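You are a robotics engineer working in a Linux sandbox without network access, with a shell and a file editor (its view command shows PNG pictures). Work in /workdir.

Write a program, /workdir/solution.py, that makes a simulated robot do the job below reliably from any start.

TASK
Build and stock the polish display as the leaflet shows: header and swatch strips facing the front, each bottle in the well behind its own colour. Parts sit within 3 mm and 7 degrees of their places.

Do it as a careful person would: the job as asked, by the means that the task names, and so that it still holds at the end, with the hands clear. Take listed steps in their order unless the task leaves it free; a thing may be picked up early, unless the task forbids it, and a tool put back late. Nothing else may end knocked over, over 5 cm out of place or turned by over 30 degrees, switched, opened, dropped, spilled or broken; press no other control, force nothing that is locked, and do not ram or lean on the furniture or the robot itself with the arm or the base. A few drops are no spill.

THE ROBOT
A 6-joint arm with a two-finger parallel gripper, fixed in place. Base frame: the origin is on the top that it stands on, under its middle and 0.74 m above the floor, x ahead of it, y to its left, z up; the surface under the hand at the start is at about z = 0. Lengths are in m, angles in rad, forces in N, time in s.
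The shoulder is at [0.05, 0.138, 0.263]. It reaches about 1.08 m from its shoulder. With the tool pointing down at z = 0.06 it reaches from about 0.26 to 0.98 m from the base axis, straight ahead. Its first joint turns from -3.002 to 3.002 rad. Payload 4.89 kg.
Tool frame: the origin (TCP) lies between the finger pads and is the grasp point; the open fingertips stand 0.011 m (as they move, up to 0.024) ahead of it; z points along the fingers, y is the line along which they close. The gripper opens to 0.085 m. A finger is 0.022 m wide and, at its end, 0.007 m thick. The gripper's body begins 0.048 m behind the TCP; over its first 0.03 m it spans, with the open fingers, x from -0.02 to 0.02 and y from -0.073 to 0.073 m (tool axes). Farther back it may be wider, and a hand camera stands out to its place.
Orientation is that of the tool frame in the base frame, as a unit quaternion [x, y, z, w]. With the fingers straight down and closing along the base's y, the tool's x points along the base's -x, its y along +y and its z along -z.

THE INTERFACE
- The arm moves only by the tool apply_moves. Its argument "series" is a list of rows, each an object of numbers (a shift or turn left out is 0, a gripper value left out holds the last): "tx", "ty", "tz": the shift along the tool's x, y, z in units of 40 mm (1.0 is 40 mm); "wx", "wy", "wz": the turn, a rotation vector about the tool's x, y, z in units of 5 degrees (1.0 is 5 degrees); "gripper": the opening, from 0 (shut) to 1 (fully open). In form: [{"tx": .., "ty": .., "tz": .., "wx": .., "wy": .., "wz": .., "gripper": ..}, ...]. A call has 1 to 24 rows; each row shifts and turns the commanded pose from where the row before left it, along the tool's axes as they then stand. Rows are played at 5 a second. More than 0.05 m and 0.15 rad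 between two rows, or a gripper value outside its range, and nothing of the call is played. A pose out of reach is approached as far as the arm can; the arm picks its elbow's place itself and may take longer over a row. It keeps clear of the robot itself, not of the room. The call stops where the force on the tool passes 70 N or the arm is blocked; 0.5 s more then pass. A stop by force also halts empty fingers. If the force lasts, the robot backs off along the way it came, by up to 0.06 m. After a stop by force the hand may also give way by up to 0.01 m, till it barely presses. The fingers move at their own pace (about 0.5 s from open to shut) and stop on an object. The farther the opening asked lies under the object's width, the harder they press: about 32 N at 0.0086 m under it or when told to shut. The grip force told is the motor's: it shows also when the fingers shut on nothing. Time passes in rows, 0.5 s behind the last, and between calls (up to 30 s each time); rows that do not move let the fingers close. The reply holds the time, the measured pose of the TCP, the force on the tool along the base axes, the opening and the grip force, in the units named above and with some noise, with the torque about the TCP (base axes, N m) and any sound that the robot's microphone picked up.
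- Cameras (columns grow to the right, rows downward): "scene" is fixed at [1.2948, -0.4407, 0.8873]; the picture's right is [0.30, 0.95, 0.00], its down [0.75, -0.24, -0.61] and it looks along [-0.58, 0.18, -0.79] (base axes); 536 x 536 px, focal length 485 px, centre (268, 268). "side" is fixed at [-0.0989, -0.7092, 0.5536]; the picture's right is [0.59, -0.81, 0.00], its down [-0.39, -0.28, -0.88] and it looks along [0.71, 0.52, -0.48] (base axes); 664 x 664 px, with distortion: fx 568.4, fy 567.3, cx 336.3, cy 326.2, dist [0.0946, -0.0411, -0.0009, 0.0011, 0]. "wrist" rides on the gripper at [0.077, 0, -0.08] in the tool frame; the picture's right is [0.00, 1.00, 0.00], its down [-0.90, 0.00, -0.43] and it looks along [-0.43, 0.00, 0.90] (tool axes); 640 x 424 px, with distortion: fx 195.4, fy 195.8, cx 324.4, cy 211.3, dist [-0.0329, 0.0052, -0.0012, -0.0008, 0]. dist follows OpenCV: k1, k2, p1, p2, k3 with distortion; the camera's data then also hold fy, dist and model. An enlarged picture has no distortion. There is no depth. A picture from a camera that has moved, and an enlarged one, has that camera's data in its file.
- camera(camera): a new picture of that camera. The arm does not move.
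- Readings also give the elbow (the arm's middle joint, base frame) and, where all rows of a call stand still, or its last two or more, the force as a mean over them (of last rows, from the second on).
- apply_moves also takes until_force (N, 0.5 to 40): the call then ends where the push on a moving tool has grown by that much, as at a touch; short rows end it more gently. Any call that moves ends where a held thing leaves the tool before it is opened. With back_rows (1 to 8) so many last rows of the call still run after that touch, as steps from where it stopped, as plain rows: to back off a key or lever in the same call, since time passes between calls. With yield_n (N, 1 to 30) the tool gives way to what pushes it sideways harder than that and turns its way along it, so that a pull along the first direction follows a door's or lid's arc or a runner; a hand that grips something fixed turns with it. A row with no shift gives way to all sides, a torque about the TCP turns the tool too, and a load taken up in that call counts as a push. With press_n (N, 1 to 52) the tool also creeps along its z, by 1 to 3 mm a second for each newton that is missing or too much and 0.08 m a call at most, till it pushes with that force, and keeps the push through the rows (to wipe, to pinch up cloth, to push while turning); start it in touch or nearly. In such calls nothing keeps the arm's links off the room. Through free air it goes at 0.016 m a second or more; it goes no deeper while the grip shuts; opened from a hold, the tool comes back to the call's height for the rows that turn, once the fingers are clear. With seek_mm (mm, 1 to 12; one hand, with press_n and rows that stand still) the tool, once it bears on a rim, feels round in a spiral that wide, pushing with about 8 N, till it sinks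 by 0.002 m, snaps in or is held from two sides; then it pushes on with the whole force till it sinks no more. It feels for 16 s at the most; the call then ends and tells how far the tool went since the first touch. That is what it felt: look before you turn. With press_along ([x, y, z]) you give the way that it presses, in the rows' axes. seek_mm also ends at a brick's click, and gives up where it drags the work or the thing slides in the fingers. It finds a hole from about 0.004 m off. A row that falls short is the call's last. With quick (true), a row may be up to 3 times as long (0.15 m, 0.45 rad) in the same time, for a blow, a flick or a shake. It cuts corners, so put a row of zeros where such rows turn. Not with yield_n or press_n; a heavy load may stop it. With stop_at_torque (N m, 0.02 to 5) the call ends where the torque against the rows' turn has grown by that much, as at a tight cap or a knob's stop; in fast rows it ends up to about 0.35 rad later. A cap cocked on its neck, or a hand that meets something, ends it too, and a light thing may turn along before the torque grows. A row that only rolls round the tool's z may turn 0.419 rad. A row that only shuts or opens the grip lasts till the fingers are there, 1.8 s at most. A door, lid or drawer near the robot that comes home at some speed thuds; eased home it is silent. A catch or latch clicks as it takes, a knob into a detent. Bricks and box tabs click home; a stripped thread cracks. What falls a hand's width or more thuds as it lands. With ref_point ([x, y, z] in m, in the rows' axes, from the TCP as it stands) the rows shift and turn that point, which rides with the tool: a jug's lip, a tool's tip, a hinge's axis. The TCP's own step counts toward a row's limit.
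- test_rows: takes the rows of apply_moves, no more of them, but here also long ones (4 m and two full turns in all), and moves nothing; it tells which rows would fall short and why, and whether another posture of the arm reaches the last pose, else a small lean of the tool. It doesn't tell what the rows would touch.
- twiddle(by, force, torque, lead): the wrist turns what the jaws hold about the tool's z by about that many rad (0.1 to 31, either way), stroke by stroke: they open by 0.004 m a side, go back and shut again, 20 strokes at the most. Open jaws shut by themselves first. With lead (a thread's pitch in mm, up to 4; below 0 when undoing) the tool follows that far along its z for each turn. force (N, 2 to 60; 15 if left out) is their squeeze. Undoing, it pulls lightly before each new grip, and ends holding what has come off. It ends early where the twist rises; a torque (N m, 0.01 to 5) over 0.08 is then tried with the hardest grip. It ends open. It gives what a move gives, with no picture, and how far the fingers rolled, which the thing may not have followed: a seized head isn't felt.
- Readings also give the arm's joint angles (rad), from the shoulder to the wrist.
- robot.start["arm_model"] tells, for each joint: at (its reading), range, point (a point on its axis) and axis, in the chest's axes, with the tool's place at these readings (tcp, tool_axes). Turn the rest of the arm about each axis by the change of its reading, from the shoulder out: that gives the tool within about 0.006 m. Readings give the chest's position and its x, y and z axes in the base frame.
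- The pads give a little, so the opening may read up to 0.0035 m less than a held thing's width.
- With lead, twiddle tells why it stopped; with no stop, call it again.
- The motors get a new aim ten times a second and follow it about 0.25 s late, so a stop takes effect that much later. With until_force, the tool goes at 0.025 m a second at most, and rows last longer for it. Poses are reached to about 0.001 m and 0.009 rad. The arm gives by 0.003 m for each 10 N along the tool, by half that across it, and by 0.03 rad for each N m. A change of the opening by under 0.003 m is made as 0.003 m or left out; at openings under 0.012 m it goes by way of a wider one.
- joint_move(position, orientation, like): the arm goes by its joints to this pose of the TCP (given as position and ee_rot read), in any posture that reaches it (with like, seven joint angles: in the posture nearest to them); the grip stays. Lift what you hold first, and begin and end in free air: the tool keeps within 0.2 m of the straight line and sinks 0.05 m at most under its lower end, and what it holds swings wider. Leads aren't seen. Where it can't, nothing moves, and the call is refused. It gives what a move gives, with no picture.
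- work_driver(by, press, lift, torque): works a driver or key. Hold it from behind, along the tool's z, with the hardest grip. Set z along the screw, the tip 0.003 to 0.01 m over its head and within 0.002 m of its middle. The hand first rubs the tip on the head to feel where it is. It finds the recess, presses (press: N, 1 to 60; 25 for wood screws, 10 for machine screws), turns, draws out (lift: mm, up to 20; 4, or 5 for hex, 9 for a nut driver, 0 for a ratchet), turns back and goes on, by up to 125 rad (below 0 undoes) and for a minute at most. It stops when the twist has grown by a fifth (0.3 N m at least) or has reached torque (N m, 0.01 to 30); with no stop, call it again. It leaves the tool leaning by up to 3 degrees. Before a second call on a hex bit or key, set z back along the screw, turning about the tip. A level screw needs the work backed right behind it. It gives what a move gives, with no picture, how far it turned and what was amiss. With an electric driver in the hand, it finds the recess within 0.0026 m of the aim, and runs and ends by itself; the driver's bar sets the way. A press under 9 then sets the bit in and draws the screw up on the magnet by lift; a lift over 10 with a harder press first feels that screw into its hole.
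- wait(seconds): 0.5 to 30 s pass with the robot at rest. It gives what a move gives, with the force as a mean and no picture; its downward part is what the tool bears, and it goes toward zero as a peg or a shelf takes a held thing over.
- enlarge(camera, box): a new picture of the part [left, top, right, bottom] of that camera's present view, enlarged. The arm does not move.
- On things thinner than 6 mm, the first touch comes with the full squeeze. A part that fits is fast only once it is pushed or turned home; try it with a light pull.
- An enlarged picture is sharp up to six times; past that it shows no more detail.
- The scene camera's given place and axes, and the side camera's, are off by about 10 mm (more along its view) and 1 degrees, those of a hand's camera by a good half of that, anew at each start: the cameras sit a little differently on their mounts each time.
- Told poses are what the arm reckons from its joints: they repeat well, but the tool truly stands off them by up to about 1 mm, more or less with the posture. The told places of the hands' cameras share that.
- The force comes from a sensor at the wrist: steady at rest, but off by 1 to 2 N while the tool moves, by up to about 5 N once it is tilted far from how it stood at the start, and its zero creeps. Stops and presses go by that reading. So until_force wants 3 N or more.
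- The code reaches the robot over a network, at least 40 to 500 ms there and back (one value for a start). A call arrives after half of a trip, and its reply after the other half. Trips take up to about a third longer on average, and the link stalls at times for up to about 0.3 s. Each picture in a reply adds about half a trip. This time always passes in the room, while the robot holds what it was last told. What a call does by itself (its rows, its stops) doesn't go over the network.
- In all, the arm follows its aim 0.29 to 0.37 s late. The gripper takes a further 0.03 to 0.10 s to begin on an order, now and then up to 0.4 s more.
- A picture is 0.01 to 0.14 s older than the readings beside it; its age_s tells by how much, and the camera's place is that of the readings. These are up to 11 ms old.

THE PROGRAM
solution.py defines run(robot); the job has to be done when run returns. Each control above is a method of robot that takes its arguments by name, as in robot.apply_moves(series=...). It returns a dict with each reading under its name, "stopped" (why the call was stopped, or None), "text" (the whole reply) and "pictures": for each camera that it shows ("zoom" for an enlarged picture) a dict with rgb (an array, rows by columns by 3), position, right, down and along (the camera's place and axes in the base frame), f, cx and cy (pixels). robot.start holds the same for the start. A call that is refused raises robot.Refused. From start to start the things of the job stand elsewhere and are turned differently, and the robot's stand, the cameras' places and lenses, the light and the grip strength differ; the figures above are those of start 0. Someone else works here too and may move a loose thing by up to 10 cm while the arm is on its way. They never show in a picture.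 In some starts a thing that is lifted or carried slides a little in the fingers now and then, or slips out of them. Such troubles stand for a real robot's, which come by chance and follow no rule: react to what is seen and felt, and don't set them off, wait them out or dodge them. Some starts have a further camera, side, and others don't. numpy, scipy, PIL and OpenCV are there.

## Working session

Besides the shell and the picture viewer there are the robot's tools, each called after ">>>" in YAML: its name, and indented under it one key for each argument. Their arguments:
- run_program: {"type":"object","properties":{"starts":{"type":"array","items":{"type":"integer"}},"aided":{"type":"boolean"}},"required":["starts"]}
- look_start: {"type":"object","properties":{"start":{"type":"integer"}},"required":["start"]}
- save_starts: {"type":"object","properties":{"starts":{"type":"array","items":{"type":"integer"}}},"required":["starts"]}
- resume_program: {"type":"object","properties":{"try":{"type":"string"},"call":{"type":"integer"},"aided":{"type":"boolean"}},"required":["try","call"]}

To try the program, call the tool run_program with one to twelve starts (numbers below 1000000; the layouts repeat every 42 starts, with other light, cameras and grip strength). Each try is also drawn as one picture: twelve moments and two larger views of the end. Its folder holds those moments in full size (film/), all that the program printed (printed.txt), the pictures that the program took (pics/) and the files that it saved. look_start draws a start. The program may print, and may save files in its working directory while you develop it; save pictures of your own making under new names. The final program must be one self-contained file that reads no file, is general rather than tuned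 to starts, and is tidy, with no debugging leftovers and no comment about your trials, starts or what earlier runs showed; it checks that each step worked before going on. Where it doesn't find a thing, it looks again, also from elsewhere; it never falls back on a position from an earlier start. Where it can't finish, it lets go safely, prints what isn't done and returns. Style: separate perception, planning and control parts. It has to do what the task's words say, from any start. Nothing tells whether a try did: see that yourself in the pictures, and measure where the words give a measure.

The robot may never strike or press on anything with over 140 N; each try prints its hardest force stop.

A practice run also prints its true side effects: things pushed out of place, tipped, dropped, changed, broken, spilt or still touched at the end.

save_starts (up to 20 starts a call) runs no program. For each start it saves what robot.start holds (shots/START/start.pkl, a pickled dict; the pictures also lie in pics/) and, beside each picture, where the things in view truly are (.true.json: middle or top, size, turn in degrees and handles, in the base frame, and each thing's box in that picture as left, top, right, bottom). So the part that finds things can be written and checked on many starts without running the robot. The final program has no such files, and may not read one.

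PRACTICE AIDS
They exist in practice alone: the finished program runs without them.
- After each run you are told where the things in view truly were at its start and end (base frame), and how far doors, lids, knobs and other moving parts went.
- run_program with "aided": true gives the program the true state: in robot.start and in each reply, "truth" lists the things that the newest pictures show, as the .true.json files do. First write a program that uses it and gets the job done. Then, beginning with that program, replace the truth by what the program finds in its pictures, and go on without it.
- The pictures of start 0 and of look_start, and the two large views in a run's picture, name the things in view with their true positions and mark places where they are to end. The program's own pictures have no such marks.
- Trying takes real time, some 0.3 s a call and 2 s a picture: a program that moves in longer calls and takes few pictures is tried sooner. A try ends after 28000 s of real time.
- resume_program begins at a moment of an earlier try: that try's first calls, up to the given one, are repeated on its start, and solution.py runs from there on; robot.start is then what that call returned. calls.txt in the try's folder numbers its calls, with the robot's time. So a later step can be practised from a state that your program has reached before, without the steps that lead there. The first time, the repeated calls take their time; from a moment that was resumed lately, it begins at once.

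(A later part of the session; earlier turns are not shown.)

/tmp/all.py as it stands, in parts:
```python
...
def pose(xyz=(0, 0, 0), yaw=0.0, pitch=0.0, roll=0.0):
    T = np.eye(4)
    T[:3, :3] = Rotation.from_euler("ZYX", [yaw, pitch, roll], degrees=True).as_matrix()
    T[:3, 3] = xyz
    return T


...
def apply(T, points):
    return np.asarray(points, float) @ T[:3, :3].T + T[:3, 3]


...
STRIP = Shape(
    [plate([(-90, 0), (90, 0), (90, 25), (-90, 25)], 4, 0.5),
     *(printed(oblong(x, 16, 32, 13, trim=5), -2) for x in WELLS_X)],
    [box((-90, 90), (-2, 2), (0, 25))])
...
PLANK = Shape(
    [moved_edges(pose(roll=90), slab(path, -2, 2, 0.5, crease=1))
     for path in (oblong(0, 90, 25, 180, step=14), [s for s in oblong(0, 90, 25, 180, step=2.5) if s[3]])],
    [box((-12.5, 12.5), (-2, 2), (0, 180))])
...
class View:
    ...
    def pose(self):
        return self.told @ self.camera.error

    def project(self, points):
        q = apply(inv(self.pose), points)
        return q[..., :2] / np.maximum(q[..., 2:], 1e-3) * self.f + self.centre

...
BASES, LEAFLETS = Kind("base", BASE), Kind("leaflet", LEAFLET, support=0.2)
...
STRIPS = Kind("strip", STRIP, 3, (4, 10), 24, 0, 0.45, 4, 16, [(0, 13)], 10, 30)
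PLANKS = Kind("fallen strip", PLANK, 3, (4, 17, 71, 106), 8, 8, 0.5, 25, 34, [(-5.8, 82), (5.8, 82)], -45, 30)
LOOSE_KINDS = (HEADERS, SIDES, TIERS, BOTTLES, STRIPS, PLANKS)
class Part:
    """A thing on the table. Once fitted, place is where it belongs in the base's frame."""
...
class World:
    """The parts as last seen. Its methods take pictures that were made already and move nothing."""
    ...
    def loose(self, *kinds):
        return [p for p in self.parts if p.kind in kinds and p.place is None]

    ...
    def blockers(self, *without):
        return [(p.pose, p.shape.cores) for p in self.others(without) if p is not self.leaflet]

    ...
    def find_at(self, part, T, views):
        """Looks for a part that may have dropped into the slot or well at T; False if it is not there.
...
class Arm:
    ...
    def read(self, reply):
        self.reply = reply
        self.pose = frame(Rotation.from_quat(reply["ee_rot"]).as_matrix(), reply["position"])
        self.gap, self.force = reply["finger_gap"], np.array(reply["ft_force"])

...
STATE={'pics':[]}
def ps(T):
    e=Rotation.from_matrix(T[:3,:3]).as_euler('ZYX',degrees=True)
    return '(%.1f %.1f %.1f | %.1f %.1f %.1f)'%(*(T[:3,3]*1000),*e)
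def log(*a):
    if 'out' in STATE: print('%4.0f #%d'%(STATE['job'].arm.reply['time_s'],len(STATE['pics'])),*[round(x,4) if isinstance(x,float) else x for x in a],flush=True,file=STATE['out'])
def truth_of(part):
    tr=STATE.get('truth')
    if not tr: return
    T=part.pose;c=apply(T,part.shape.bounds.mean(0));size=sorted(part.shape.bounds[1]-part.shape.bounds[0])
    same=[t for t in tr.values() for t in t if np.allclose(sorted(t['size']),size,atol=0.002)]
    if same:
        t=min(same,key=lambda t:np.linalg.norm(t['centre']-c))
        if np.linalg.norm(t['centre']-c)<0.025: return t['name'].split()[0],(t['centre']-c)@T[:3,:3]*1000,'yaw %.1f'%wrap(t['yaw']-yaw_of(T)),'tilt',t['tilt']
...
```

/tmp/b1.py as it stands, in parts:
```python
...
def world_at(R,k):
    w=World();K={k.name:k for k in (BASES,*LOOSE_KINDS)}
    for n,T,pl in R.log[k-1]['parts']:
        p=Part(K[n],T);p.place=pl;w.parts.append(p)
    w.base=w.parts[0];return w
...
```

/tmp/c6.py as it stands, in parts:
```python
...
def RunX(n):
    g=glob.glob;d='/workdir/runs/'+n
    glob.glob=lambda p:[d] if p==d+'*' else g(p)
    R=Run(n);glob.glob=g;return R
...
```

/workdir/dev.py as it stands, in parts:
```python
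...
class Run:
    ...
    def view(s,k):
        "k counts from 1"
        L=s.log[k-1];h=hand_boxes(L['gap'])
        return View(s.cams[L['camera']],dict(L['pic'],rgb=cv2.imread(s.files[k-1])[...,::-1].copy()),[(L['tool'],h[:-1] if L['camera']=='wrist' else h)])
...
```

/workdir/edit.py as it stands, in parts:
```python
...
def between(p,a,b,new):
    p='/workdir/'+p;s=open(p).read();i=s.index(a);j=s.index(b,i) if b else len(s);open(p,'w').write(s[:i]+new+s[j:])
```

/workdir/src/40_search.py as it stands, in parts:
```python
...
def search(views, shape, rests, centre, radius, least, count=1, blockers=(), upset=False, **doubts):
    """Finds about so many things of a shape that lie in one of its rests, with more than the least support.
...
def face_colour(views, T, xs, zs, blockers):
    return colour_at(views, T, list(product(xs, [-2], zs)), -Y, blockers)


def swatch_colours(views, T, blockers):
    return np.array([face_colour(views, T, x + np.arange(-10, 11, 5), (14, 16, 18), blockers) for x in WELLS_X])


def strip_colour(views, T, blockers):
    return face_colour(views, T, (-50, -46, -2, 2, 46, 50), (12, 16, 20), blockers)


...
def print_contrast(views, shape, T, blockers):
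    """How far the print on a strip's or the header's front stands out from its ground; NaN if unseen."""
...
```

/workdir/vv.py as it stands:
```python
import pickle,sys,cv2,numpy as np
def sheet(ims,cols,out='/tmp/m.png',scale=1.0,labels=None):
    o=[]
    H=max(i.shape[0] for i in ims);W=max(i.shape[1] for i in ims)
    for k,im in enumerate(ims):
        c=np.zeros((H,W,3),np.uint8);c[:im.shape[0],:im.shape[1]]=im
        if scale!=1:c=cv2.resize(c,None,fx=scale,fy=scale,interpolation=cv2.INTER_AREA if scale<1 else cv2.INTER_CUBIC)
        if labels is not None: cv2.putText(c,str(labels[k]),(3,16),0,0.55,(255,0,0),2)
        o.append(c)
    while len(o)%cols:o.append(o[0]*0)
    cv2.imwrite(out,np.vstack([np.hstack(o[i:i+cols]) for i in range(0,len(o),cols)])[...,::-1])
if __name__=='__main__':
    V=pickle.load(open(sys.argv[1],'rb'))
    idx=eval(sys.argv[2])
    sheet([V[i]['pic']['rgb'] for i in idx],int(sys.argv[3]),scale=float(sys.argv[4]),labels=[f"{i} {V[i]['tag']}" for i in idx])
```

```bash
cd /workdir && cat src/70_job*
```

```text
# ----------------------------------------------------------------------------
# The job
# ----------------------------------------------------------------------------
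class Setback(Exception):
    """A step did not work."""


class Lost(Setback):
    """A part is not where it was thought to be."""


class Job:
    def __init__(self, robot):
        self.arm = Arm(robot)
        self.eyes = Eyes(robot, self.arm)
        self.world = World()
        self.steps = leaflet_steps()
        self.held = self.hold = None

    # -- getting about -------------------------------------------------------
    def move(self, poses, gap=None):
        if not self.arm.follow(poses, gap):
            self.check_grip()
            raise Setback("a move was stopped: " + self.arm.reply["stopped"])

    def ways(self, start, goal, gap, part=None, hold=None):
        """Clear routes for the hand, and for the part if it holds one."""
        points = skin(hand_boxes(gap), 0.012)
        if part:
            points = np.vstack([points, apply(hold, skin(part.shape.boxes, 0.012))])
        return routes(start, goal, points, self.world.solids(part))

    def travel(self, goal, gap=None):
        for path in islice(self.ways(self.arm.aim, goal, max(self.arm.gap, gap or 0), self.held, self.hold), 12):
            if self.arm.can_follow(path):
                self.move(path, gap)
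                return self.arm.settle()
        raise Setback("there is no clear way")

    def rise(self, height):
        self.move(leg(self.arm.aim, raised(self.arm.aim, height), 0.02))
        self.arm.settle()

    def stand(self, eye, target, **choices):
        """Puts the wrist camera at the eye, facing the target; False if it cannot get there."""
        for T in viewpoints(eye, target, self.eyes.mount, self.arm.aim, **choices):
            with suppress(Setback):
                self.travel(T)
                return True
        return False

    # -- finding things ------------------------------------------------------
    def scan(self, centre, radius, turn=0.0, base_views=None):
        """Pictures of a patch of table from two opposite sides."""
        views, across = [], (self.world.base.pose @ pose(yaw=turn))[:3, 1]
        for side in (-1, 1):
            eye = np.array([*centre[:2], 0.41]) + side * 0.15 * across
            inward = unit((SHOULDER - eye) * [1, 1, 0]) * np.sign(np.hypot(*(eye - SHOULDER)[:2]) - 0.55)
            if any(self.stand(eye + pull * inward, (*centre[:2], 0.03)) for pull in (0, 0.06, 0.12, 0.18)):
                views += self.eyes.look(circle(centre, radius))
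                if base_views is not None:
                    base_views += self.eyes.look(self.world.base.extent())
        return views

    def base_guesses(self):
        for name in self.eyes.fixed:
            views = self.eyes.look(circle((0.55, 0), 0.7), name)
            yield from (part.pose[:3, 3] for part in self.world.find_base(views, (0.55, 0), 0.55)[:1])
        for bearing, distance in product((0, -35, 35, -70, 70), (0.5, 0.8)):
            yield apply(pose(yaw=bearing), (distance, 0, 0))

    def view_base(self, centre, turn, ahead, height, roll=0):
        heading = np.degrees(np.arctan2(centre[1], centre[0] - SHOULDER[0])) + 20 + turn
        return self.stand(apply(pose(centre, heading), (ahead, 0, height)), centre, headings=[heading], roll=roll)

    def find_base(self):
        """Finds the base and gives pictures of it from two sides."""
        world, eyes = self.world, self.eyes
        for guess in self.base_guesses():
            if not self.view_base(guess, 0, 0.05, 0.41):
                continue
            found = world.find_base(eyes.look(circle(guess, 0.26)), guess, 0.18)
            if found:
                world.base = found[0]
                views = eyes.look(world.base.extent(0.02))
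                if self.view_base(world.base.pose[:3, 3], 180, 0.06, 0.41):
                    views += eyes.look(world.base.extent(0.03))
                if world.adjust_wrist(views):
                    world.base.place = np.eye(4)
                    world.parts.append(world.base)
                    return views
                eyes.wrist.error = np.eye(4)
        raise Setback("the base was not found")

    def close_views(self, part):
        """Pictures of a part from its two faces; of a strip, which may lean far, from low down."""
        views, middle = [], apply(part.pose, part.shape.bounds.mean(0))
        level = pose((*middle[:2], part.pose[2, 3]), np.degrees(np.arctan2(part.pose[1, 1], part.pose[0, 1])))
        eyes = [(0.23, 0, 0.2)] * (part.kind is STRIPS) + [(0.16, 0, 0.25), (0.12, 0, 0.3)]
        for side in (-1, 1):
            if any(self.stand(apply(level, np.multiply(eye, (side, 1, 1))), middle) for eye in eyes):
                views += self.eyes.look(part.extent(0.025))
        return views

    def examine(self, part, gone=()):
        """Studies a sighting with closer looks; False if it does not hold up or is a part that is known already."""
        views = self.eyes.look_fixed(part.extent(0.03)) + self.close_views(part)
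        return self.world.study(part, views) and self.world.admits(part, gone)

    def find_more(self, wanted, zones):
        """Searches zone after zone for more parts of the wanted kinds."""
        world = self.world
        for centre, turn in zones:
            if wanted:
                for part in world.choose(world.sight(self.scan(centre, 0.26, turn), wanted, centre, 0.26), wanted * 2):
                    if part.kind in wanted and self.examine(part):
                        wanted.remove(part.kind)
                        world.parts.append(part)

    def survey(self):
        """Finds all the parts and the leaflet, and adjusts the cameras to them."""
        world, eyes, wanted = self.world, self.eyes, [step.kind for step in self.steps]
        self.rise(max(0.0, 0.34 - self.arm.aim[2, 3]))
        base_views, sightings = self.find_base(), []
        leaflet_views = eyes.look(circle(world.base.pose[:3, 3], 0.36, 0.1))
        centres = zones_round(world.base.pose, eyes.cameras["scene"].told[:3, 3])
        for centre in centres[:3]:
            views = self.scan(centre, 0.26, 0, base_views)
            world.adjust_wrist(base_views)
            sightings += world.sight(views, wanted, centre, 0.26)
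        world.parts += world.choose(sightings, wanted)
        groups = [[p.extent(0.04) for p in world.parts if p.kind in kinds]
                  for kinds in ((BASES, STRIPS), (BOTTLES,), (SIDES, TIERS, HEADERS))]
        fixed_views = {name: [view for group in groups if group for view in eyes.look(np.vstack(group), name)]
                       for name in eyes.fixed}
        eyes.fixed = [name for name in eyes.fixed if world.adjust_fixed(fixed_views[name])]
        world.find_leaflet(leaflet_views + eyes.look_fixed(circle(world.base.pose[:3, 3], 0.36, 0.1)))
        for turn, ahead, height, roll in ((180, -0.08, 0.25, 0), (90, 0.07, 0.26, 18), (0, -0.08, 0.24, 0)):
            if self.view_base(world.base.pose[:3, 3], turn, ahead, height, roll):
                base_views += eyes.look(world.base.extent())
        world.adjust_wrist(base_views)
        for part in world.parts[1:]:
            world.study(part)
        eyes.fixed = [name for name in eyes.fixed if world.adjust_fixed(fixed_views[name])]
        world.sort_out(sightings, wanted, [view for name in eyes.fixed for view in fixed_views[name]])
        for part in world.parts[1:]:
            wanted.remove(part.kind)
        self.find_more(wanted, [(centre, turn) for turn in (60, 0) for centre in centres])

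    def find_below(self, step):
        """Looks for the step's part in the holder or the seat that it was last over; False if it is not there."""
        part, last = step.part, step.part.pose
        for T in (step.seat(self.world.base.pose), step.origin):
            if T is not None and np.linalg.norm((T - last)[:2, 3]) < 0.03:
                part.pose = T
                seen = self.world.find_at(part, T, self.close_views(part))
                log("  below", ps(inv(T) @ part.pose), seen, round(part.support, 2))  # dev
                if seen:
                    return True
        part.pose = last
        return False

    def find_again(self, part):
        """Looks for a part that has gone, and for its neighbours if they have too; False if it stays lost."""
        world, last, gone = self.world, part.pose[:3, 3], [part]
        zones = [(last, 0.17, 0), (last, 0.24, 60), *((c, 0.26, 0) for c in zones_round(world.base.pose, last)[:6])]
        for k, (centre, radius, turn) in enumerate(zones):
            views = self.scan(centre, radius, turn)
            if k == 0:
                gone += [p for p in world.missing(views, centre, radius) if p is not part]
            wanted = [kind for p in gone for kind in p.forms]
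            sightings = world.sight(views, wanted, centre, radius, upset=True)
            log("zone", centre, [k.name for k in wanted], [(p.kind.name, round(p.support, 2)) for p in sightings][:6])  # dev
            likely = (found for found in sorted(sightings, key=lambda p: -p.support)
                      if any(found.kind in p.forms for p in gone) and world.admits(found, gone))
            for found in islice(likely, 2 + len(gone)):
                if self.examine(found, gone):
                    match = min((p for p in gone if found.kind in p.forms), key=found.unlike)
                    log("  found again", match.kind.name, ps(found.pose), round(found.support, 2), found.colour, match.colour)  # dev
                    match.kind, match.pose = found.kind, found.pose
                    gone.remove(match)
            if not gone or (k and part not in gone):
                return True
        return False

    def find_display(self):
        for turn in (0, 60):
            if self.world.find_display(self.scan(self.world.base.pose[:3, 3], 0.3, turn)):
                return
        raise Setback("the display was not found")

    def read_swatches(self, strips):
        """The swatches' colours, row by row, seen from the front."""
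        base, views = self.world.base.pose, []
        points = np.vstack([p.extent() for p in strips])
        for eye in ((0, -0.22, 0.27), (0, -0.17, 0.33), (0.08, -0.15, 0.38), (-0.08, -0.15, 0.38)):
            if self.stand(apply(base, eye), points.mean(0)):
                views += self.eyes.look(points)
                colours = np.vstack([swatch_colours(views, p.pose, self.world.blockers(p)) for p in strips])
                if np.isfinite(colours).all():
                    return colours
        raise Setback("the swatches could not be read")

    # -- handling ------------------------------------------------------------
    def check_grip(self):
        """Raises Lost if the fingers do not stand at the width of the part that they should hold."""
        if self.held and abs(self.arm.gap - self.held.kind.width) > 0.003:
            self.held.pose = self.arm.pose @ self.hold
            log("  LOST at", ps(self.held.pose), self.arm.gap, self.arm.reply["stopped"])  # dev
            kind, self.held = self.held.kind, None
            self.arm.grip(max(kind.opening, self.arm.gap + 0.01))
            self.arm.go(raised(self.arm.aim, 0.05))
            raise Lost("it is not in the fingers")

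    def reach_down(self, goal, kind):
        """Lowers the open fingers round a part; False if they do not get there."""
        arm = self.arm
        for may_spread in (kind is TIERS, False):
            if arm.feel(goal, 6, 0.005) or apart(arm.pose, goal)[0] < 0.003:
                return True
            log("  touch", ps(inv(goal) @ arm.pose))  # dev
            if not may_spread:
                return False
            # A tier may lie hard by the other one: the fingertips nudge that aside.
            arm.go(raised(arm.aim, 0.002))
            arm.grip(kind.opening + 0.014)
            arm.grip(kind.opening)

    def plan_grasp(self, step):
        """The best grasp that the robot reaches and can carry to the seat, and that has not failed yet."""
        part, seat = step.part, step.seat(self.world.base.pose)
        for grasp in islice(grasps(part, seat, self.world.solids(part)), step.failures, 60):
            over_seat = raised(seat @ grasp.turn @ grasp.tool, part.kind.hover + 0.005)
            legs = (self.ways(grasp.on(part, 0.035), over_seat, part.kind.width, part, inv(grasp.tool)),
                    self.ways(self.arm.aim, grasp.before(part, 0.025), part.kind.opening))
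            if (all(next(ways, None) for ways in legs)
                    and self.arm.can_follow([*leg(self.arm.aim, grasp.on(part, 0.1), 0.2, 0.5), grasp.on(part)])):
                return grasp
        raise Setback("there is no way to take it")

    def pick(self, step):
        """Takes the step's part. Gives the turn with which it is to be seated."""
        arm, part, kind, grasp = self.arm, step.part, step.part.kind, self.plan_grasp(step)
        log("pick", step.name, ps(part.pose), "grasp", ps(grasp.give @ grasp.tool), yaw_of(grasp.turn))  # dev
        step.origin = part.pose
        self.travel(grasp.before(part, 0.025), kind.opening)
        if not self.world.confirm(part, self.eyes.look(part.extent())):
            raise Lost("it was moved")
        goal = grasp.on(part)
        self.move(leg(arm.aim, grasp.before(part, 0.005)))
        if not self.reach_down(goal, kind):
            self.move(leg(arm.aim, grasp.before(part, 0.03), 0.02))
            raise Lost("the fingers met something beside it")
        arm.settle()
        self.hold = inv(grasp.tool @ twist(as_twist(inv(goal) @ arm.pose) * [1, 0, 1, 0, 1, 0]))
        arm.grip(0)
        self.held, step.origin = part, part.pose @ grasp.give
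        self.check_grip()
        self.move(leg(arm.aim, shifted(arm.aim, 0.03 * part.way_up), 0.02))
        arm.settle()
        self.check_grip()
        part.pose = arm.pose @ self.hold
        if self.measure_hold(self.eyes.look(part.extent(0.02)) + self.eyes.look_fixed(part.extent(0.02))) > 0.008:
            raise Lost("it slid in the fingers")
        return grasp.turn

    def measure_hold(self, views):
        """Finds where the held part is in the fingers. Gives how far it has slid, NaN if it is not seen."""
        part, tool, before = self.held, self.arm.pose, self.hold
        if self.world.track_held(part, views, tool @ pose((0, 0, finger_tip(self.arm.gap) - 0.012))):
            self.hold = inv(tool) @ part.pose
        log("  in hand", len(views), ps(inv(tool @ before) @ part.pose), round(part.support, 2))  # dev
        truth_log(self, part)  # dev
        return np.nan if self.hold is before else np.linalg.norm((self.hold @ inv(before))[:3, 3])

    def line_up(self, step, turn):
        """Hovers over the seat and measures both it and the held part. Gives the seat."""
        arm, world, part = self.arm, self.world, self.held
        for _ in range(3):
            self.travel(raised(step.seat(world.base.pose) @ turn @ inv(self.hold), part.kind.hover))
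            self.check_grip()
            part.pose = arm.pose @ self.hold
            views = self.eyes.look(world.base.extent()) + self.eyes.look(part.extent())
            if world.track_display(views):
                break
            self.find_display()
        else:
            raise Setback("the display is not seen clearly")
        if np.isnan(self.measure_hold(views[-1:] + self.eyes.look_fixed(part.extent(0.02)))):
            raise Setback("the part is not seen in the fingers")
        for bearer in step.bearers:
            world.track_play(bearer.part, views)
        return step.seat(world.base.pose) @ turn

    def insert(self, seat, attempt):
        """Lowers the held part into its seat; True if it got to the bottom."""
        arm, kind = self.arm, self.held.kind
        end = np.sign(self.hold[0, 0]) * (-1) ** attempt
        path = [seat @ T @ inv(self.hold) for T in way_in(kind, end)]

        def height():
            return apply(inv(seat) @ arm.pose @ self.hold, np.zeros(3))[2]

        self.move(leg(arm.aim, frame(path[0][:3, :3], (*path[0][:2, 3], arm.aim[2, 3]))))
        if arm.feel(path[0], 6, 0.02):
            arm.follow(path[1:], until_force=12)
            log("  down", ps(inv(seat) @ arm.pose @ self.hold), arm.force, arm.reply["ft_torque"], (arm.reply["stopped"] or "")[:18])  # dev
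            for radius in (0.0012, 0.0018) * (kind is BOTTLES):
                if 0.002 < height() < 0.011:
                    arm.stir(radius)
                    arm.feel(raised(arm.aim, -height() - 0.003), 10, 0.0025)
                    log("  stir", ps(inv(seat) @ arm.pose @ self.hold), arm.force, arm.reply["ft_torque"])  # dev
            if height() > 0.002 and attempt and kind is not BOTTLES:
                arm.seek()
                log("  seek", ps(inv(seat) @ arm.pose @ self.hold), arm.force, arm.reply["ft_torque"])  # dev
        self.check_grip()
        return height() < 0.002

    def release(self, T):
        """Lets go of the held part, which is thought to stand at T, and lifts the fingers off it."""
        arm, part = self.arm, self.held
        arm.aim = arm.pose
        arm.grip(part.kind.opening)
        part.pose, self.held = T, None
        self.rise(max(0.055, part.top + 0.02 - apply(arm.pose, Z * finger_tip(arm.gap))[2]))

    def check_seated(self, step, turn):
        part, world, eyes = step.part, self.world, self.eyes
        views = eyes.look(world.base.extent()) + eyes.look(part.extent())
        world.track_display(views)
        part.pose = step.seat(world.base.pose) @ turn
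        if not (world.track_released(part, views[-1:] + eyes.look_fixed(part.extent(0.02)), part.kind.play)
                and world.sits(part, step.place)):
            raise Lost("it needs a closer look")

    def put(self, step, turn):
        for attempt in range(5):
            seat = self.line_up(step, turn)
            if self.insert(seat, attempt):
                return self.release(seat)
            self.rise(max(0.01, raised(seat @ inv(self.hold), self.held.kind.hover)[2, 3] - self.arm.aim[2, 3]))
        raise Setback("it does not go in")

    def put_back(self, origin):
        """Sets the held part down where it was taken from."""
        with suppress(Setback):
            self.travel(raised(origin @ inv(self.hold), 0.04))
            if lean_of(origin) < 30:
                self.insert(origin, 1)
        if self.held:
            self.arm.feel(raised(self.arm.aim, -self.arm.aim[2, 3]), 5, 0.01)
            self.release(self.arm.pose @ self.hold)

    def stand_up(self, step):
        """Stands a fallen strip on end in its slot, so that it can be taken by its faces again."""
        part = step.part
        if lean_of(part.pose) > 30:
            self.put(step, self.pick(step))
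        if not self.world.read_plank(part, self.close_views(part)):
            raise Lost("it does not stand on end")

    def attempt(self, step):
        """One try at a step, which ends with an empty hand; False if it met a setback."""
        step.tries += 1
        try:
            if step.part.kind is PLANKS:
                self.stand_up(step)
            turn = self.pick(step)
            self.put(step, turn)
            self.check_seated(step, turn)
            return True
        except Setback as setback:
            print(f"{step.name}: {setback}")
            log("SETBACK", step.name, setback, ps(self.arm.pose), self.arm.gap)  # dev
            step.failures += not isinstance(setback, Lost)
        if self.held:
            self.put_back(step.origin)
        return False

    def install(self, step):
        """Does one step. After a setback it finds the part again and, unless that sits in its place, tries anew."""
        part, step.failures = step.part, 0
        for tries_left in range(6, -1, -1):
            if step.tries and not (self.find_below(step) or self.find_again(part)):
                return
            if (step.tries and self.world.sits(part, step.place)
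                    or tries_left and step.failures < 4 and self.attempt(step)):
                part.place = step.place
                return
            if step.failures >= 4:
                return

    # -- the leaflet's steps -------------------------------------------------
    def steps_for(self, kind):
        return [step for step in self.steps if step.kind is kind]

    def assign(self, kind):
        """Gives each step of this kind its part."""
        steps, parts = self.steps_for(kind), self.world.loose(kind)
        if len(parts) < len(steps):
            raise Setback(f"only {len(parts)} of {len(steps)} of the kind '{kind.name}' were found")
        if kind is STRIPS:
            parts = strips_by_row(parts)
        elif kind is BOTTLES:
            swatches = self.read_swatches([step.part for step in self.steps_for(STRIPS)])
            STATE["colours"] = (swatches, [p.colour for p in parts])  # dev
            parts = [parts[k] for k in match_colours(swatches, [p.colour for p in parts])]
        else:
            parts.sort(key=lambda p: np.hypot(*p.pose[:2, 3]))
        for step, part in zip(steps, parts):
            step.part = part

    def build(self):
        self.survey()
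        for kind in (SIDES, TIERS, STRIPS, BOTTLES, HEADERS):
            self.assign(kind)
            for step in self.steps_for(kind) * 2:
                if not step.done:
                    self.install(step)
            if not all(step.done for step in self.steps_for(kind)): raise Setback("strict")  # dev
            if kind is not BOTTLES and not all(step.done for step in self.steps_for(kind)):
                raise Setback(f"not every {kind.name} is in its place")


def run(robot):
    job = Job(robot)
    job = DEV(job, robot)  # dev
    try:
        job.build()
    except Setback as setback:
        print("Stopped:", setback)
        log("STOPPED", setback)  # dev
    with suppress(Setback):
        job.rise(max(0.0, 0.36 - job.arm.aim[2, 3]))
    undone = [step.name for step in job.steps if not step.done]
    undone = undone[:1]  # dev
    print("Not done: " + ", ".join(undone) if undone else "The display is built and stocked.")
    FINISH(job)  # dev
```

```bash
cd /workdir && cat hooks.py hooks2.py hooks3.py build.py dev.py edit.py; cat /tmp/b1.py /tmp/c6.py; ls runs | tail -30
```

```text
import time,pickle,atexit
np.set_printoptions(precision=2,suppress=True,linewidth=170,legacy='1.25')
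STATE={'pics':[]}
def ps(T):
    e=Rotation.from_matrix(T[:3,:3]).as_euler('ZYX',degrees=True)
    return '(%.1f %.1f %.1f | %.1f %.1f %.1f)'%(*(T[:3,3]*1000),*e)
def log(*a):
    if 'out' in STATE: print('%4.0f #%d'%(STATE['job'].arm.reply['time_s'],len(STATE['pics'])),*[round(x,4) if isinstance(x,float) else x for x in a],flush=True,file=STATE['out'])
def truth_of(part):
    tr=STATE.get('truth')
    if not tr: return
    T=part.pose;c=apply(T,part.shape.bounds.mean(0));size=sorted(part.shape.bounds[1]-part.shape.bounds[0])
    same=[t for t in tr.values() for t in t if np.allclose(sorted(t['size']),size,atol=0.002)]
    if same:
        t=min(same,key=lambda t:np.linalg.norm(t['centre']-c))
        if np.linalg.norm(t['centre']-c)<0.025: return t['name'].split()[0],(t['centre']-c)@T[:3,:3]*1000,'yaw %.1f'%wrap(t['yaw']-yaw_of(T)),'tilt',t['tilt']
def truth_log(job,part):
    t=truth_of(part)
    if t: log('    truth',*t)
def DEV(job,robot):
    import sys
    STATE['out']=open('log.txt','w');STATE['job']=job
    enlarge=robot.enlarge
    def look(**kw):
        r=enlarge(**kw);j=job
        if 'truth' in r:
            tr=r['truth'] if isinstance(r['truth'],list) else r['truth']['things']
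            STATE.setdefault('truth',{})[kw['camera']]=tr
            for t in tr:
                old=STATE.setdefault('where',{}).setdefault(t['name'],[]);c=np.array(t['centre'])
                if not any(np.linalg.norm(c-o)<0.008 for o in old):
                    old.append(c)
                    if 'surveyed' in STATE and not any(np.linalg.norm(apply(p.pose if p is not j.held else j.arm.pose@j.hold,p.shape.bounds.mean(0))-c)<0.012 for p in j.world.parts): log('    TRUTH elsewhere',t['name'],t['centre'],t['yaw'],t['tilt'])
                if t['tilt']>3 and STATE.setdefault('tilted',{}).get(t['name'])!=t['tilt']:
                    STATE['tilted'][t['name']]=t['tilt'];log('    TRUTH tilt',t['name'],t['centre'],t['yaw'],t['tilt'])
        f=sys._getframe(1);names=[]
        while f: names.append(f.f_code.co_name);f=f.f_back
        tag=[n for n in names if n not in('look','look_fixed','<listcomp>','<genexpr>','<dictcomp>')][0]
        STATE['pics'].append(dict(tag=tag,camera=kw['camera'],tool=j.arm.pose,gap=j.arm.gap,held=j.held and j.world.parts.index(j.held),hold=j.hold,errors={n:c.error for n,c in j.eyes.cameras.items()},leaflet=j.world.leaflet and j.world.leaflet.pose,parts=[(p.kind.name,p.pose,p.place) for p in j.world.parts],truth=STATE.get('truth',{}).get(kw['camera']),pic={k:v for k,v in r['pictures']['zoom'].items() if k!='rgb'}))
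        if kw['camera']=='wrist':STATE['pics'][-1]['pic']['position']=(j.arm.pose@j.eyes.mount)[:3,3]
        return r
    robot.enlarge=look
    survey,build=job.survey,job.build
    def surveyed():
        survey();w=job.world
        log('SURVEY base',ps(w.base.pose),round(w.base.support,2),'leaflet',w.leaflet and (ps(inv(w.base.pose)@w.leaflet.pose),round(w.leaflet.support,2)),job.eyes.fixed)
        for n,c in job.eyes.cameras.items(): log('  cam',n,as_twist(c.error)*np.repeat([1e3,57.3],3))
        for p in w.parts[1:]: log('  part',p.kind.name,ps(p.pose),round(p.support,2),p.colour if p.colour is not None else '',*(truth_of(p) or ()))
        STATE['surveyed']=[(p.kind.name,p.pose,p.colour) for p in w.parts]
        if 'AFTER_SURVEY' in globals(): AFTER_SURVEY(job)
    def built():
        try: build()
        except Setback: raise
        except Exception: FINISH(job);raise
    job.survey,job.build=surveyed,built
    return job
def FINISH(job):
    log('END',[s.name for s in job.steps if not s.done])
    pickle.dump(dict(pics=STATE['pics'],colours=STATE.get('colours'),surveyed=STATE.get('surveyed'),errors={n:c.error for n,c in job.eyes.cameras.items()},leaflet=job.world.leaflet and job.world.leaflet.pose,final=[(s.name,s.part and s.part.pose,s.place) for s in job.steps],base=job.world.base and job.world.base.pose),open('log.pkl','wb'));STATE['out'].close()
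def AFTER_SURVEY(job):
    if STATE['mode'] & 2:
        w=job.world;log('HOOK displaced belief of base')
        w.shift_display(pose((0.05,0.03,0))@w.base.pose@pose(yaw=9))
_DEV=DEV
def DEV(job,robot):
    STATE['mode']=int(robot.start['pictures']['scene']['rgb'].sum())%4
    job=_DEV(job,robot)
    if STATE['mode'] & 1: job.eyes.fixed=['scene'];log('HOOK no side camera')
    return job
def AFTER_SURVEY(job):
    mode=STATE['mode'];target,where=mode%3,mode//3
    log('HOOK drop strip',target,'where',where)
    pick,assign=job.pick,job.assign
    def dropping(step):
        turn=pick(step)
        if step is job.steps[4+target] and not STATE.get('dropped'):
            STATE['dropped']=True;a=job.arm;B=job.world.base.pose
            if where==0: job.move(leg(a.aim,shifted(a.aim,-0.014*B[:3,1])))
            elif where==1: job.move(leg(a.aim,shifted(a.aim,0.014*B[:3,1])))
            else: job.travel(shifted(raised(step.seat(B)@turn@inv(job.hold),0.03),0.006*B[:3,1]))
            a.settle();a.grip(0.02);a.grip(0);job.check_grip()
        return turn
    def upto(kind):
        if kind is BOTTLES: raise Setback('strips only')
        assign(kind)
    job.pick,job.assign=dropping,upto
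_DEV=DEV
def DEV(job,robot):
    STATE['mode']=int(robot.start['pictures']['scene']['rgb'].sum())%9
    return _DEV(job,robot)
import glob,sys,re
def source(dev=(),upto='99'):
    fs=[f for f in sorted(glob.glob('/workdir/src/*.py')) if f.split('/')[-1][:2]<=upto]
    s='\n'.join(open(f).read() for f in fs)
    if not dev: return ''.join(l for l in s.splitlines(True) if not l.rstrip().endswith('# dev'))
    return s+'\n'+'\n'.join(open(f).read() for f in dev)
if __name__=='__main__':
    open('/workdir/solution.py','w').write(source(sys.argv[1:]))
import pickle,time,json,glob,os,sys
sys.path.insert(0,'/workdir')
from build import source
_s=source(['/workdir/hooks.py']);exec(compile(_s,'/tmp/all.py','exec'));open('/tmp/all.py','w').write(_s)
from vv import sheet
np.set_printoptions(precision=2,suppress=True,linewidth=170,legacy='1.25')
def overlay(view,items,scale=1.5,gamma=0.8,blockers=()):
    im=cv2.resize((255*(view.rgb/255.)**gamma).astype(np.uint8),None,fx=scale,fy=scale,interpolation=cv2.INTER_CUBIC)
    for shape,T in items:
        E=shape.edges[visible(view,shape,T,blockers)]
        for p in view.project(apply(T,E[:,:3])):cv2.circle(im,tuple(((p+.5)*scale*16-8).astype(int).tolist()),12,(0,255,0),-1,cv2.LINE_AA,4)
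    return im
def ps(T):
    e=Rotation.from_matrix(T[:3,:3]).as_euler('ZYX',degrees=True)
    return '(%.1f %.1f %.1f | %.2f %.2f %.2f)'%(*(T[:3,3]*1000),*e)
def stpose(st):return frame(Rotation.from_quat(st['ee_rot']).as_matrix(),st['position'])
SH=dict(leaflet=LEAFLET,base=BASE,side=SIDE,tier=TIER,header=HEADER,cream=STRIP,silver=STRIP,gold=STRIP,strip=STRIP)
def shape_of(n):return SH.get(n.split()[-1],SH.get(n.split()[0],BOTTLE))
class Run:
    def __init__(s,name):
        s.dir=glob.glob(f'/workdir/runs/{name}*')[0];s.all=pickle.load(open(s.dir+'/log.pkl','rb'));s.log=s.all if isinstance(s.all,list) else s.all['pics']
        s.files=sorted(glob.glob(s.dir+'/pics/*zoom*.png'),key=lambda f:int(os.path.basename(f).split('_')[0]))
        s.cams={}
        for f in glob.glob(s.dir+'/pics/000_*.png'):
            n=f.split('_')[-1][:-4];j=json.load(open(f[:-4]+'.json'));j['rgb']=cv2.imread(f)[...,::-1];s.cams[n]=Camera(n,j)
        for n,e in ({'wrist':s.log[-1]['error']} if isinstance(s.all,list) else s.all['errors']).items(): s.cams[n].error=e
    def view(s,k):
        "k counts from 1"
        L=s.log[k-1];h=hand_boxes(L['gap'])
        return View(s.cams[L['camera']],dict(L['pic'],rgb=cv2.imread(s.files[k-1])[...,::-1].copy()),[(L['tool'],h[:-1] if L['camera']=='wrist' else h)])
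def crop(view,items,pts,scale=4,gamma=0.8,blockers=()):
    uv=view.project(pts);lo=np.clip(uv.min(0),0,view.size).astype(int);hi=np.clip(uv.max(0),0,view.size).astype(int)
    return overlay(view,items,scale,gamma,blockers)[lo[1]*scale:hi[1]*scale,lo[0]*scale:hi[0]*scale]
def strip_of(ims,out='/tmp/m.png'):
    H=max(i.shape[0] for i in ims)
    cv2.imwrite(out,np.hstack([np.pad(i,((0,H-i.shape[0]),(0,6),(0,0))) for i in ims])[...,::-1])
def sub(p,a,b):
    p='/workdir/'+p;s=open(p).read();assert s.count(a)>=1,(p,a);open(p,'w').write(s.replace(a,b))
def between(p,a,b,new):
    p='/workdir/'+p;s=open(p).read();i=s.index(a);j=s.index(b,i) if b else len(s);open(p,'w').write(s[:i]+new+s[j:])
exec(open('/workdir/dev.py').read())
def world_at(R,k):
    w=World();K={k.name:k for k in (BASES,*LOOSE_KINDS)}
    for n,T,pl in R.log[k-1]['parts']:
        p=Part(K[n],T);p.place=pl;w.parts.append(p)
    w.base=w.parts[0];return w
def truth(R,k,p):
    STATE['truth']={'a':R.log[k-1]['truth']};return truth_of(p)
if __name__=='__main__':
  # header at its seat: quick check and close look
  for s in (7,13,21,16,18,25,29):
    R=Run('020_start%d'%s)
    ks=[k+1 for k,L in enumerate(R.log) if L['tag']=='check_seated' and sum(p[2] is not None for p in L['parts'])==20]
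    ks=[k for k in ks if k<ks[0]+4][1:]
    kk=[k for k in (ks[-1]+1,ks[-1]+2) if k<=len(R.log) and R.log[k-1]['tag']=='close_views']
    for K in (ks,kk):
        if not K: continue
        w=world_at(R,K[0]);p=w.loose(HEADERS)[0];p.pose=w.base.pose@leaflet_steps()[-1].place;T=p.pose;t=time.time()
        w.track_released(p,[R.view(k) for k in K],2.5);print(s,[R.log[k-1]['camera'] for k in K],ps(inv(T)@p.pose),round(p.support,2),truth(R,K[-1],p)[1:],'%.1fs'%(time.time()-t))
exec(open('/tmp/b1.py').read().split("if __name__")[0])
def RunX(n):
    g=glob.glob;d='/workdir/runs/'+n
    glob.glob=lambda p:[d] if p==d+'*' else g(p)
    R=Run(n);glob.glob=g;return R
if __name__=='__main__':
  for name,k in (('021_start32',106),('021_start32',179),('021_start32',82),('021_start14',82),('021_start1',94),('021_start1',103),('021_start12',82),('021_start17',81),('021_start11',106),('021_start20',98),('020_start4',77),('020_start4',81),('020_start4',85),('020_start13',80),('020_start16',97),('020_start25',73)):
    R=RunX(name);w=world_at(R,k);views=[R.view(k-1),R.view(k)]
    p=min(w.loose(STRIPS),key=lambda p:sum(np.linalg.norm(v.project(apply(p.pose,Z*.0125))-v.size/2) for v in views));T=p.pose
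    t=time.time();r=w.find_at(p,T,views);tr=truth(R,k,p)
    print(name,k,r,ps(inv(T)@p.pose),round(p.support,2),tr and (tr[0],tr[1],tr[-1]),'%.1fs'%(time.time()-t))
019_start4
019_start5
019_start6
019_start7
019_start8
019_start9
020_start13
020_start16
020_start18
020_start21
020_start25
020_start29
020_start4
020_start7
021_start1
021_start10
021_start11
021_start12
021_start14
021_start17
021_start20
021_start32
022_start1
022_start12
022_start14
022_start17
022_start20
022_start22
022_start33
022_start36
```

```bash
cd /workdir && cp -r src /tmp/src_022 && grep -h -A3 -B3 "below" runs/022_start20/log.txt | cut -c1-170 | head -70; grep -c below runs/02[0-2]*/log.txt
```

```text
 230 #52     TRUTH elsewhere display tier [0.939, -0.28, 0.023] 177.0 0
 230 #53   confirm tier (0.0 -1.2 0.0 | 0.1 0.0 0.0) 0.13
 230 #53 SETBACK middle tier it was moved (865.6 -321.3 76.7 | 176.9 -0.0 179.9) 0.0611
 244 #55   below (0.3 -1.2 -0.1 | 0.1 -0.0 0.3) False 0.12
 254 #57   confirm tier (2.0 -1.2 0.2 | 0.1 0.0 -0.0) 0.09
 254 #57 zone [ 0.87 -0.32  0.02] ['tier'] [('tier', 0.58), ('tier', 0.52)]
 268 #61   study tier (938.7 -281.2 16.2 | 177.1 -0.1 0.2) 0.5986 True None
--
 449 #101   print [0.07]
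 449 #101   print [1.19]
 449 #101   print [0.41]
 449 #101   below (3.0 0.7 5.5 | -0.1 -0.0 -16.5) True 0.53
 449 #101   seated (3.0 0.7 5.5 | -0.1 -0.0 -16.5) 0.53 [ 6.12  7.21 16.54]
 449 #101     truth cream [-3.6   8.46 -6.01] yaw -0.4 tilt 90
 449 #101 SETBACK bottom strip there is no way to take it (512.0 -82.5 122.9 | -0.2 -7.3 -179.9) 0.0161
--
 466 #103   print [1.16]
 466 #103   print [1.21]
 466 #103   print [0.38]
 466 #103   below (2.8 4.9 5.7 | -0.3 -0.2 2.1) True 0.52
 466 #103   seated (2.8 4.9 5.7 | -0.3 -0.2 2.1) 0.52 [6.15 7.73 2.14]
 466 #103     truth cream [-3.39  5.87 -9.11] yaw -0.2 tilt 90
 466 #103 pick bottom strip (583.4 -308.7 18.4 | 0.2 -0.1 2.1) grasp (4.3 -0.0 39.3 | 180.0 -10.0 180.0) 0.0
--
 493 #106   print [0.97]
 493 #106   print [0.87]
 493 #106   print [0.63]
 493 #106   below (-0.2 0.4 6.4 | -0.1 -0.1 -14.7) True 0.54
 493 #106   seated (-0.2 0.4 6.4 | -0.1 -0.1 -14.7) 0.54 [ 7.09  7.04 14.72]
 493 #106     truth cream [-0.43  9.13 -7.12] yaw -0.4 tilt 90
 493 #106 SETBACK bottom strip there is no way to take it (646.0 -84.5 124.2 | -180.0 -6.4 179.9) 0.0161
--
 510 #108   print [0.97]
 510 #108   print [0.73]
 510 #108   print [0.92]
 510 #108   below (-0.3 1.5 5.8 | -0.1 -0.1 -17.2) True 0.56
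 510 #108   seated (-0.3 1.5 5.8 | -0.1 -0.1 -17.2) 0.56 [ 6.56  7.41 17.22]
 510 #108     truth cream [-0.36  7.67 -6.44] yaw -0.4 tilt 90
 510 #108 SETBACK bottom strip there is no way to take it (646.1 -84.6 124.4 | -180.0 -6.4 179.9) 0.0161
--
 527 #110   print [0.97]
 527 #110   print [0.88]
 527 #110   print [0.67]
 527 #110   below (-1.9 1.5 5.7 | -0.1 -0.1 -17.3) True 0.56
 527 #110   seated (-1.9 1.5 5.7 | -0.1 -0.1 -17.3) 0.56 [ 6.53  7.6  17.32]
 527 #110     truth cream [ 1.28  7.68 -6.36] yaw -0.4 tilt 90
 527 #110 SETBACK bottom strip there is no way to take it (646.0 -84.6 124.6 | 180.0 -6.3 180.0) 0.0161
--
 576 #116   print [0.17]
 576 #116   print [0.88]
 576 #116   print [0.22]
 576 #116   below (5.4 -8.4 31.0 | -0.1 0.1 1.6) False 0.41
 591 #118   confirm strip (1.8 -2.6 0.2 | 0.0 0.0 -1.2) 0.37
 591 #118   confirm strip (2.1 -2.2 0.1 | -0.1 0.0 -0.6) 0.19
 591 #118 zone [ 0.59 -0.41  0.03] ['strip', 'fallen strip', 'strip', 'fallen strip'] [('strip', 0.61), ('strip', 0.55), ('strip', 0.53), ('fallen strip', 0.78), ('fallen
--
 710 #139   print [0.12]
 710 #139   print [0.69]
 710 #139   print [0.5]
 710 #139   below (-2.1 1.8 7.7 | 0.0 -0.1 -5.7) True 0.51
 710 #139   seated (-2.7 0.9 6.9 | -0.0 -0.1 -5.7) 0.51 [7.32 7.71 5.66]
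 710 #139 pick middle strip (577.5 -256.2 68.8 | 0.4 -0.1 -5.7) grasp (-4.3 0.0 39.3 | 0.0 -10.0 180.0) 0.0
 723 #139     TRUTH tilt display tier [0.58, -0.239, 0.066] 0.0 10
--
 742 #142   print [0.05]
 742 #142   print [0.07]
 742 #142   print [0.31]
 742 #142   below (-0.0 0.0 0.0 | -0.0 0.0 -0.0) False 0.0
 756 #144   print [0.44]
 756 #144   print [0.44]
runs/020_start13/log.txt:4
runs/020_start16/log.txt:3
runs/020_start18/log.txt:3
runs/020_start21/log.txt:1
runs/020_start25/log.txt:4
runs/020_start29/log.txt:6
runs/020_start4/log.txt:4
runs/020_start7/log.txt:8
runs/021_start1/log.txt:21
runs/021_start10/log.txt:8
runs/021_start11/log.txt:3
runs/021_start12/log.txt:13
runs/021_start14/log.txt:1
runs/021_start17/log.txt:13
runs/021_start20/log.txt:5
runs/021_start32/log.txt:5
runs/022_start1/log.txt:3
runs/022_start12/log.txt:1
runs/022_start14/log.txt:7
runs/022_start17/log.txt:13
runs/022_start20/log.txt:10
runs/022_start22/log.txt:0
runs/022_start33/log.txt:7
runs/022_start36/log.txt:5
```

```bash
cd /workdir && python - <<'E'
exec(open('edit.py').read())
between('src/40_search.py','def print_contrast','def match_colours','''def print_contrast(views, shape, T, blockers):
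    """How far the print on a strip's or the header's front stands out from its ground; NaN if unseen.

    Of a strip's swatches, all but the faintest count.
    """
    if shape is STRIP:
        marks, ground = swatch_colours(views, T, blockers), strip_colour(views, T, blockers)
    else:
        marks, ground = (face_colour(views, T, range(-100, 101, 10), zs, blockers) for zs in ((79.5, 81.5), (68, 72)))
    steps = np.linalg.norm(np.atleast_2d(marks) - ground, axis=1)
    steps = np.sort(steps[np.isfinite(steps)])
    return steps[:2].max() if len(steps) else np.nan


''')
E
cat > /tmp/d1.py <<'E'
exec(open('/tmp/c6.py').read().split("if __name__")[0])
import re
from multiprocessing import Pool
cases=[]
for f in sorted(glob.glob('/workdir/runs/02[0-2]_*/log.txt')):
    L=open(f).read().splitlines();name=f.split('/')[-2]
    for i,l in enumerate(L):
        if ' below ' in l and ('print' in L[i-1] or name<'021'):
            cases.append((name,int(re.search(r'#(\d+)',l).group(1)),l.split(')')[-1]))
def one(c):
    name,k,old=c
    try: R=RunX(name)
    except Exception as e: return None
    w=world_at(R,k);views=[R.view(j) for j in (k-1,k) if R.log[j-1]['tag']=='close_views']
    S=[p for p in w.loose(STRIPS)]
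    if not S or not views: return None
    p=min(S,key=lambda p:sum(np.linalg.norm(v.project(apply(p.pose,Z*.0125))-v.size/2) for v in views));T=p.pose
    if max(np.linalg.norm(v.project(apply(p.pose,Z*.0125))-v.size/2)/v.size[0] for v in views)>0.25: return None
    tr=[t for t in R.log[k-1]['truth'] if abs(max(t['size'])-.18)<.003]
    c0=apply(T,Z*.0125);t0=min(tr,key=lambda t:np.linalg.norm(t['centre']-c0),default=None)
    t=time.time();r=w.find_at(p,T,views);t1=time.time()-t
    pc=print_contrast(views,STRIP,p.pose,w.blockers(p))
    rests=[x for x in PLANKS.rests() if abs(apply(x,PLANK.bounds.mean(0))[2]-T[2,3]-0.008)<0.015]
    t=time.time();pl=search(views,PLANK,rests,T[:3,3],0.035,0.3,1,w.blockers(*w.loose(STRIPS,PLANKS)),True,lean=1.8)
    return '%s %d old%s | %s %.2f print %.2f %s | plank %.2f | truth %s %.0f %.0fs'%(name,k,old,r,p.support,pc,ps(inv(T)@p.pose),pl[0][1] if pl else 0,t0 and (t0['name'][:3],((t0['centre']-apply(p.pose,Z*.0125))@p.pose[:3,:3]*1000).round().tolist(),t0['tilt']),t1,time.time()-t)
if __name__=='__main__':
    with Pool(4) as P:
        for r in P.imap(one,cases):
            if r: print(r)
E
nproc; OMP_NUM_THREADS=1 timeout 560 python /tmp/d1.py 2>&1 | cut -c1-170
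```

```text
2
Traceback (most recent call last):
  File "/tmp/d1.py", line 1, in <module>
    exec(open('/tmp/c6.py').read().split("if __name__")[0])
    ~~~~^^^^^^^^^^^^^^^^^^^^^^^^^^^^^^^^^^^^^^^^^^^^^^^^^^^
  File "<string>", line 1
    exec(open('/tmp/b1.py').read().split("
                                         ^
SyntaxError: unterminated string literal (detected at line 1)
```

```bash
cd /workdir && cat > /tmp/lib.py <<'E'
exec(open('/workdir/dev.py').read())
def world_at(R,k):
    w=World();K={k.name:k for k in (BASES,*LOOSE_KINDS)}
    for n,T,pl in R.log[k-1]['parts']:
        p=Part(K[n],T);p.place=pl;w.parts.append(p)
    w.base=w.parts[0]
    L=R.log[k-1].get('leaflet')
    if L is not None: w.leaflet=Part(LEAFLETS,L)
    return w
def truth(R,k,p):
    STATE['truth']={'a':R.log[k-1]['truth']};return truth_of(p)
def RunX(n):
    g=glob.glob;d='/workdir/runs/'+n
    glob.glob=lambda p:[d] if p==d+'*' else g(p)
    try: return Run(n)
    finally: glob.glob=g
E
sed -i "1s/.*/exec(open('\/tmp\/lib.py').read())/; s/Pool(4)/Pool(2)/" /tmp/d1.py; OMP_NUM_THREADS=1 timeout 570 python -u /tmp/d1.py 2>&1 | cut -c1-170
```

```text
020_start13 80 old 2 0.64 | True 0.64 print 0.93 (-5.9 -1.6 -0.1 | 0.13 -0.05 -2.17) | plank 0.42 | truth ('cre', [14.0, 93.0, 13.0], 0) 3 1s
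020_start16 97 old 2 0.61 | False 0.00 print 0.36 (0.0 0.0 0.0 | -0.00 0.00 0.00) | plank 0.39 | truth ('cre', [14.0, 112.0, 10.0], 0) 3 1s
020_start16 101 old 2 0.66 | False 0.00 print 0.10 (0.0 0.0 0.0 | -0.00 0.00 -0.00) | plank 0.41 | truth ('cre', [14.0, 111.0, -32.0], 0) 4 1s
020_start25 73 old 2 0.56 | True 0.55 print 1.03 (-0.9 -0.3 1.1 | -0.20 -0.04 -2.41) | plank 0.41 | truth ('cre', [0.0, 1.0, 1.0], 0) 3 1s
020_start4 77 old 2 0.63 | True 0.63 print 1.17 (-0.5 -0.3 0.0 | 0.29 -0.08 -1.04) | plank 0.35 | truth ('sil', [0.0, 0.0, 1.0], 0) 3 1s
020_start4 81 old 2 0.68 | True 0.68 print 1.16 (-2.5 1.8 2.9 | -0.28 1.81 3.77) | plank 0.42 | truth ('sil', [-1.0, -0.0, 1.0], 2) 3 1s
020_start4 85 old 2 0.43 | False 0.44 print 1.05 (3.1 1.1 0.8 | 0.66 -1.72 -14.29) | plank 0.72 | truth ('sil', [-0.0, 6.0, -6.0], 90) 3 1s
020_start4 138 old 2 0.44 | False 0.00 print 0.02 (0.0 -0.0 0.0 | -0.00 0.00 0.00) | plank 0.74 | truth ('sil', [-1.0, -26.0, -4.0], 90) 3 1s
022_start36 162 old True 0.57 | True 0.57 print 1.00 (0.3 0.6 0.2 | 0.58 0.08 1.73) | plank 0.00 | truth ('sil', [-105.0, 60.0, -1.0], 0) 3 0s
```

```bash
cd /workdir && cat > /tmp/d2.py <<'E'
exec(open('/tmp/lib.py').read())
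R=RunX('022_start20');print(len(R.files),len(R.log),[R.log[j]['tag'] for j in range(97,103)])
k=101;w=world_at(R,k);views=[R.view(j) for j in (k-1,k)]
for p in w.loose(STRIPS): print(ps(p.pose),[np.linalg.norm(v.project(apply(p.pose,Z*.0125))-v.size/2)/v.size[0] for v in views])
# swatch steps of the three strips at survey, all runs
for d in sorted(glob.glob('/workdir/runs/02[0-2]_*')):
    try: R=RunX(d.split('/')[-1])
    except Exception as e: print(d,e);continue
    ks=[k+1 for k,L in enumerate(R.log) if L['tag']=='read_swatches']
    if ks:
        w=world_at(R,ks[0]);v=[R.view(ks[0])]
        print(d[-11:],*[np.linalg.norm(swatch_colours(v,p.pose,w.blockers(p))-strip_colour(v,p.pose,w.blockers(p)),axis=1) for p in sorted((p for p in w.parts if p.kind is STRIPS),key=lambda p:p.pose[2,3])])
E
python /tmp/d2.py
```

```text
491 491 ['pick', 'pick', 'close_views', 'close_views', 'close_views', 'close_views']
(589.6 -393.9 4.4 | -0.11 0.03 -0.80) [0.14879195393201627, 0.5942066929515157]
(580.7 -313.7 12.7 | 0.49 0.07 -0.05) [0.38479379892151383, 0.3888404000487074]
(589.6 -428.3 4.2 | -0.05 0.07 -1.78) [0.06242670702907464, 0.6888647565801229]
020_start13 [1.88 0.44 1.28 1.23] [1.11 1.23 1.15 1.43] [1.32 0.64 0.98  nan]
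020_start16 [1.92 0.45 1.3  1.22] [1.11 1.21 1.15 1.43] [1.3  0.66 0.99  nan]
020_start18 [1.79 0.41 1.28 1.17] [1.06 1.2  1.14 1.43] [1.27 0.64 0.97  nan]
020_start21 [1.75 0.41 1.24 1.15] [1.06 1.22 1.16 1.44] [1.28 0.62 0.95  nan]
020_start25 [1.81 0.48 1.31 1.2 ] [1.09 1.23 1.2  1.45] [1.27 0.65 1.05  nan]
020_start29 [1.48 0.42 1.12 1.04] [1.04 1.09 1.03 1.29] [1.18 0.6  0.91 1.48]
/020_start7 [1.86 0.44 1.3  1.23] [1.09 1.21 1.14 1.41] [1.32 0.62 1.01  nan]
```

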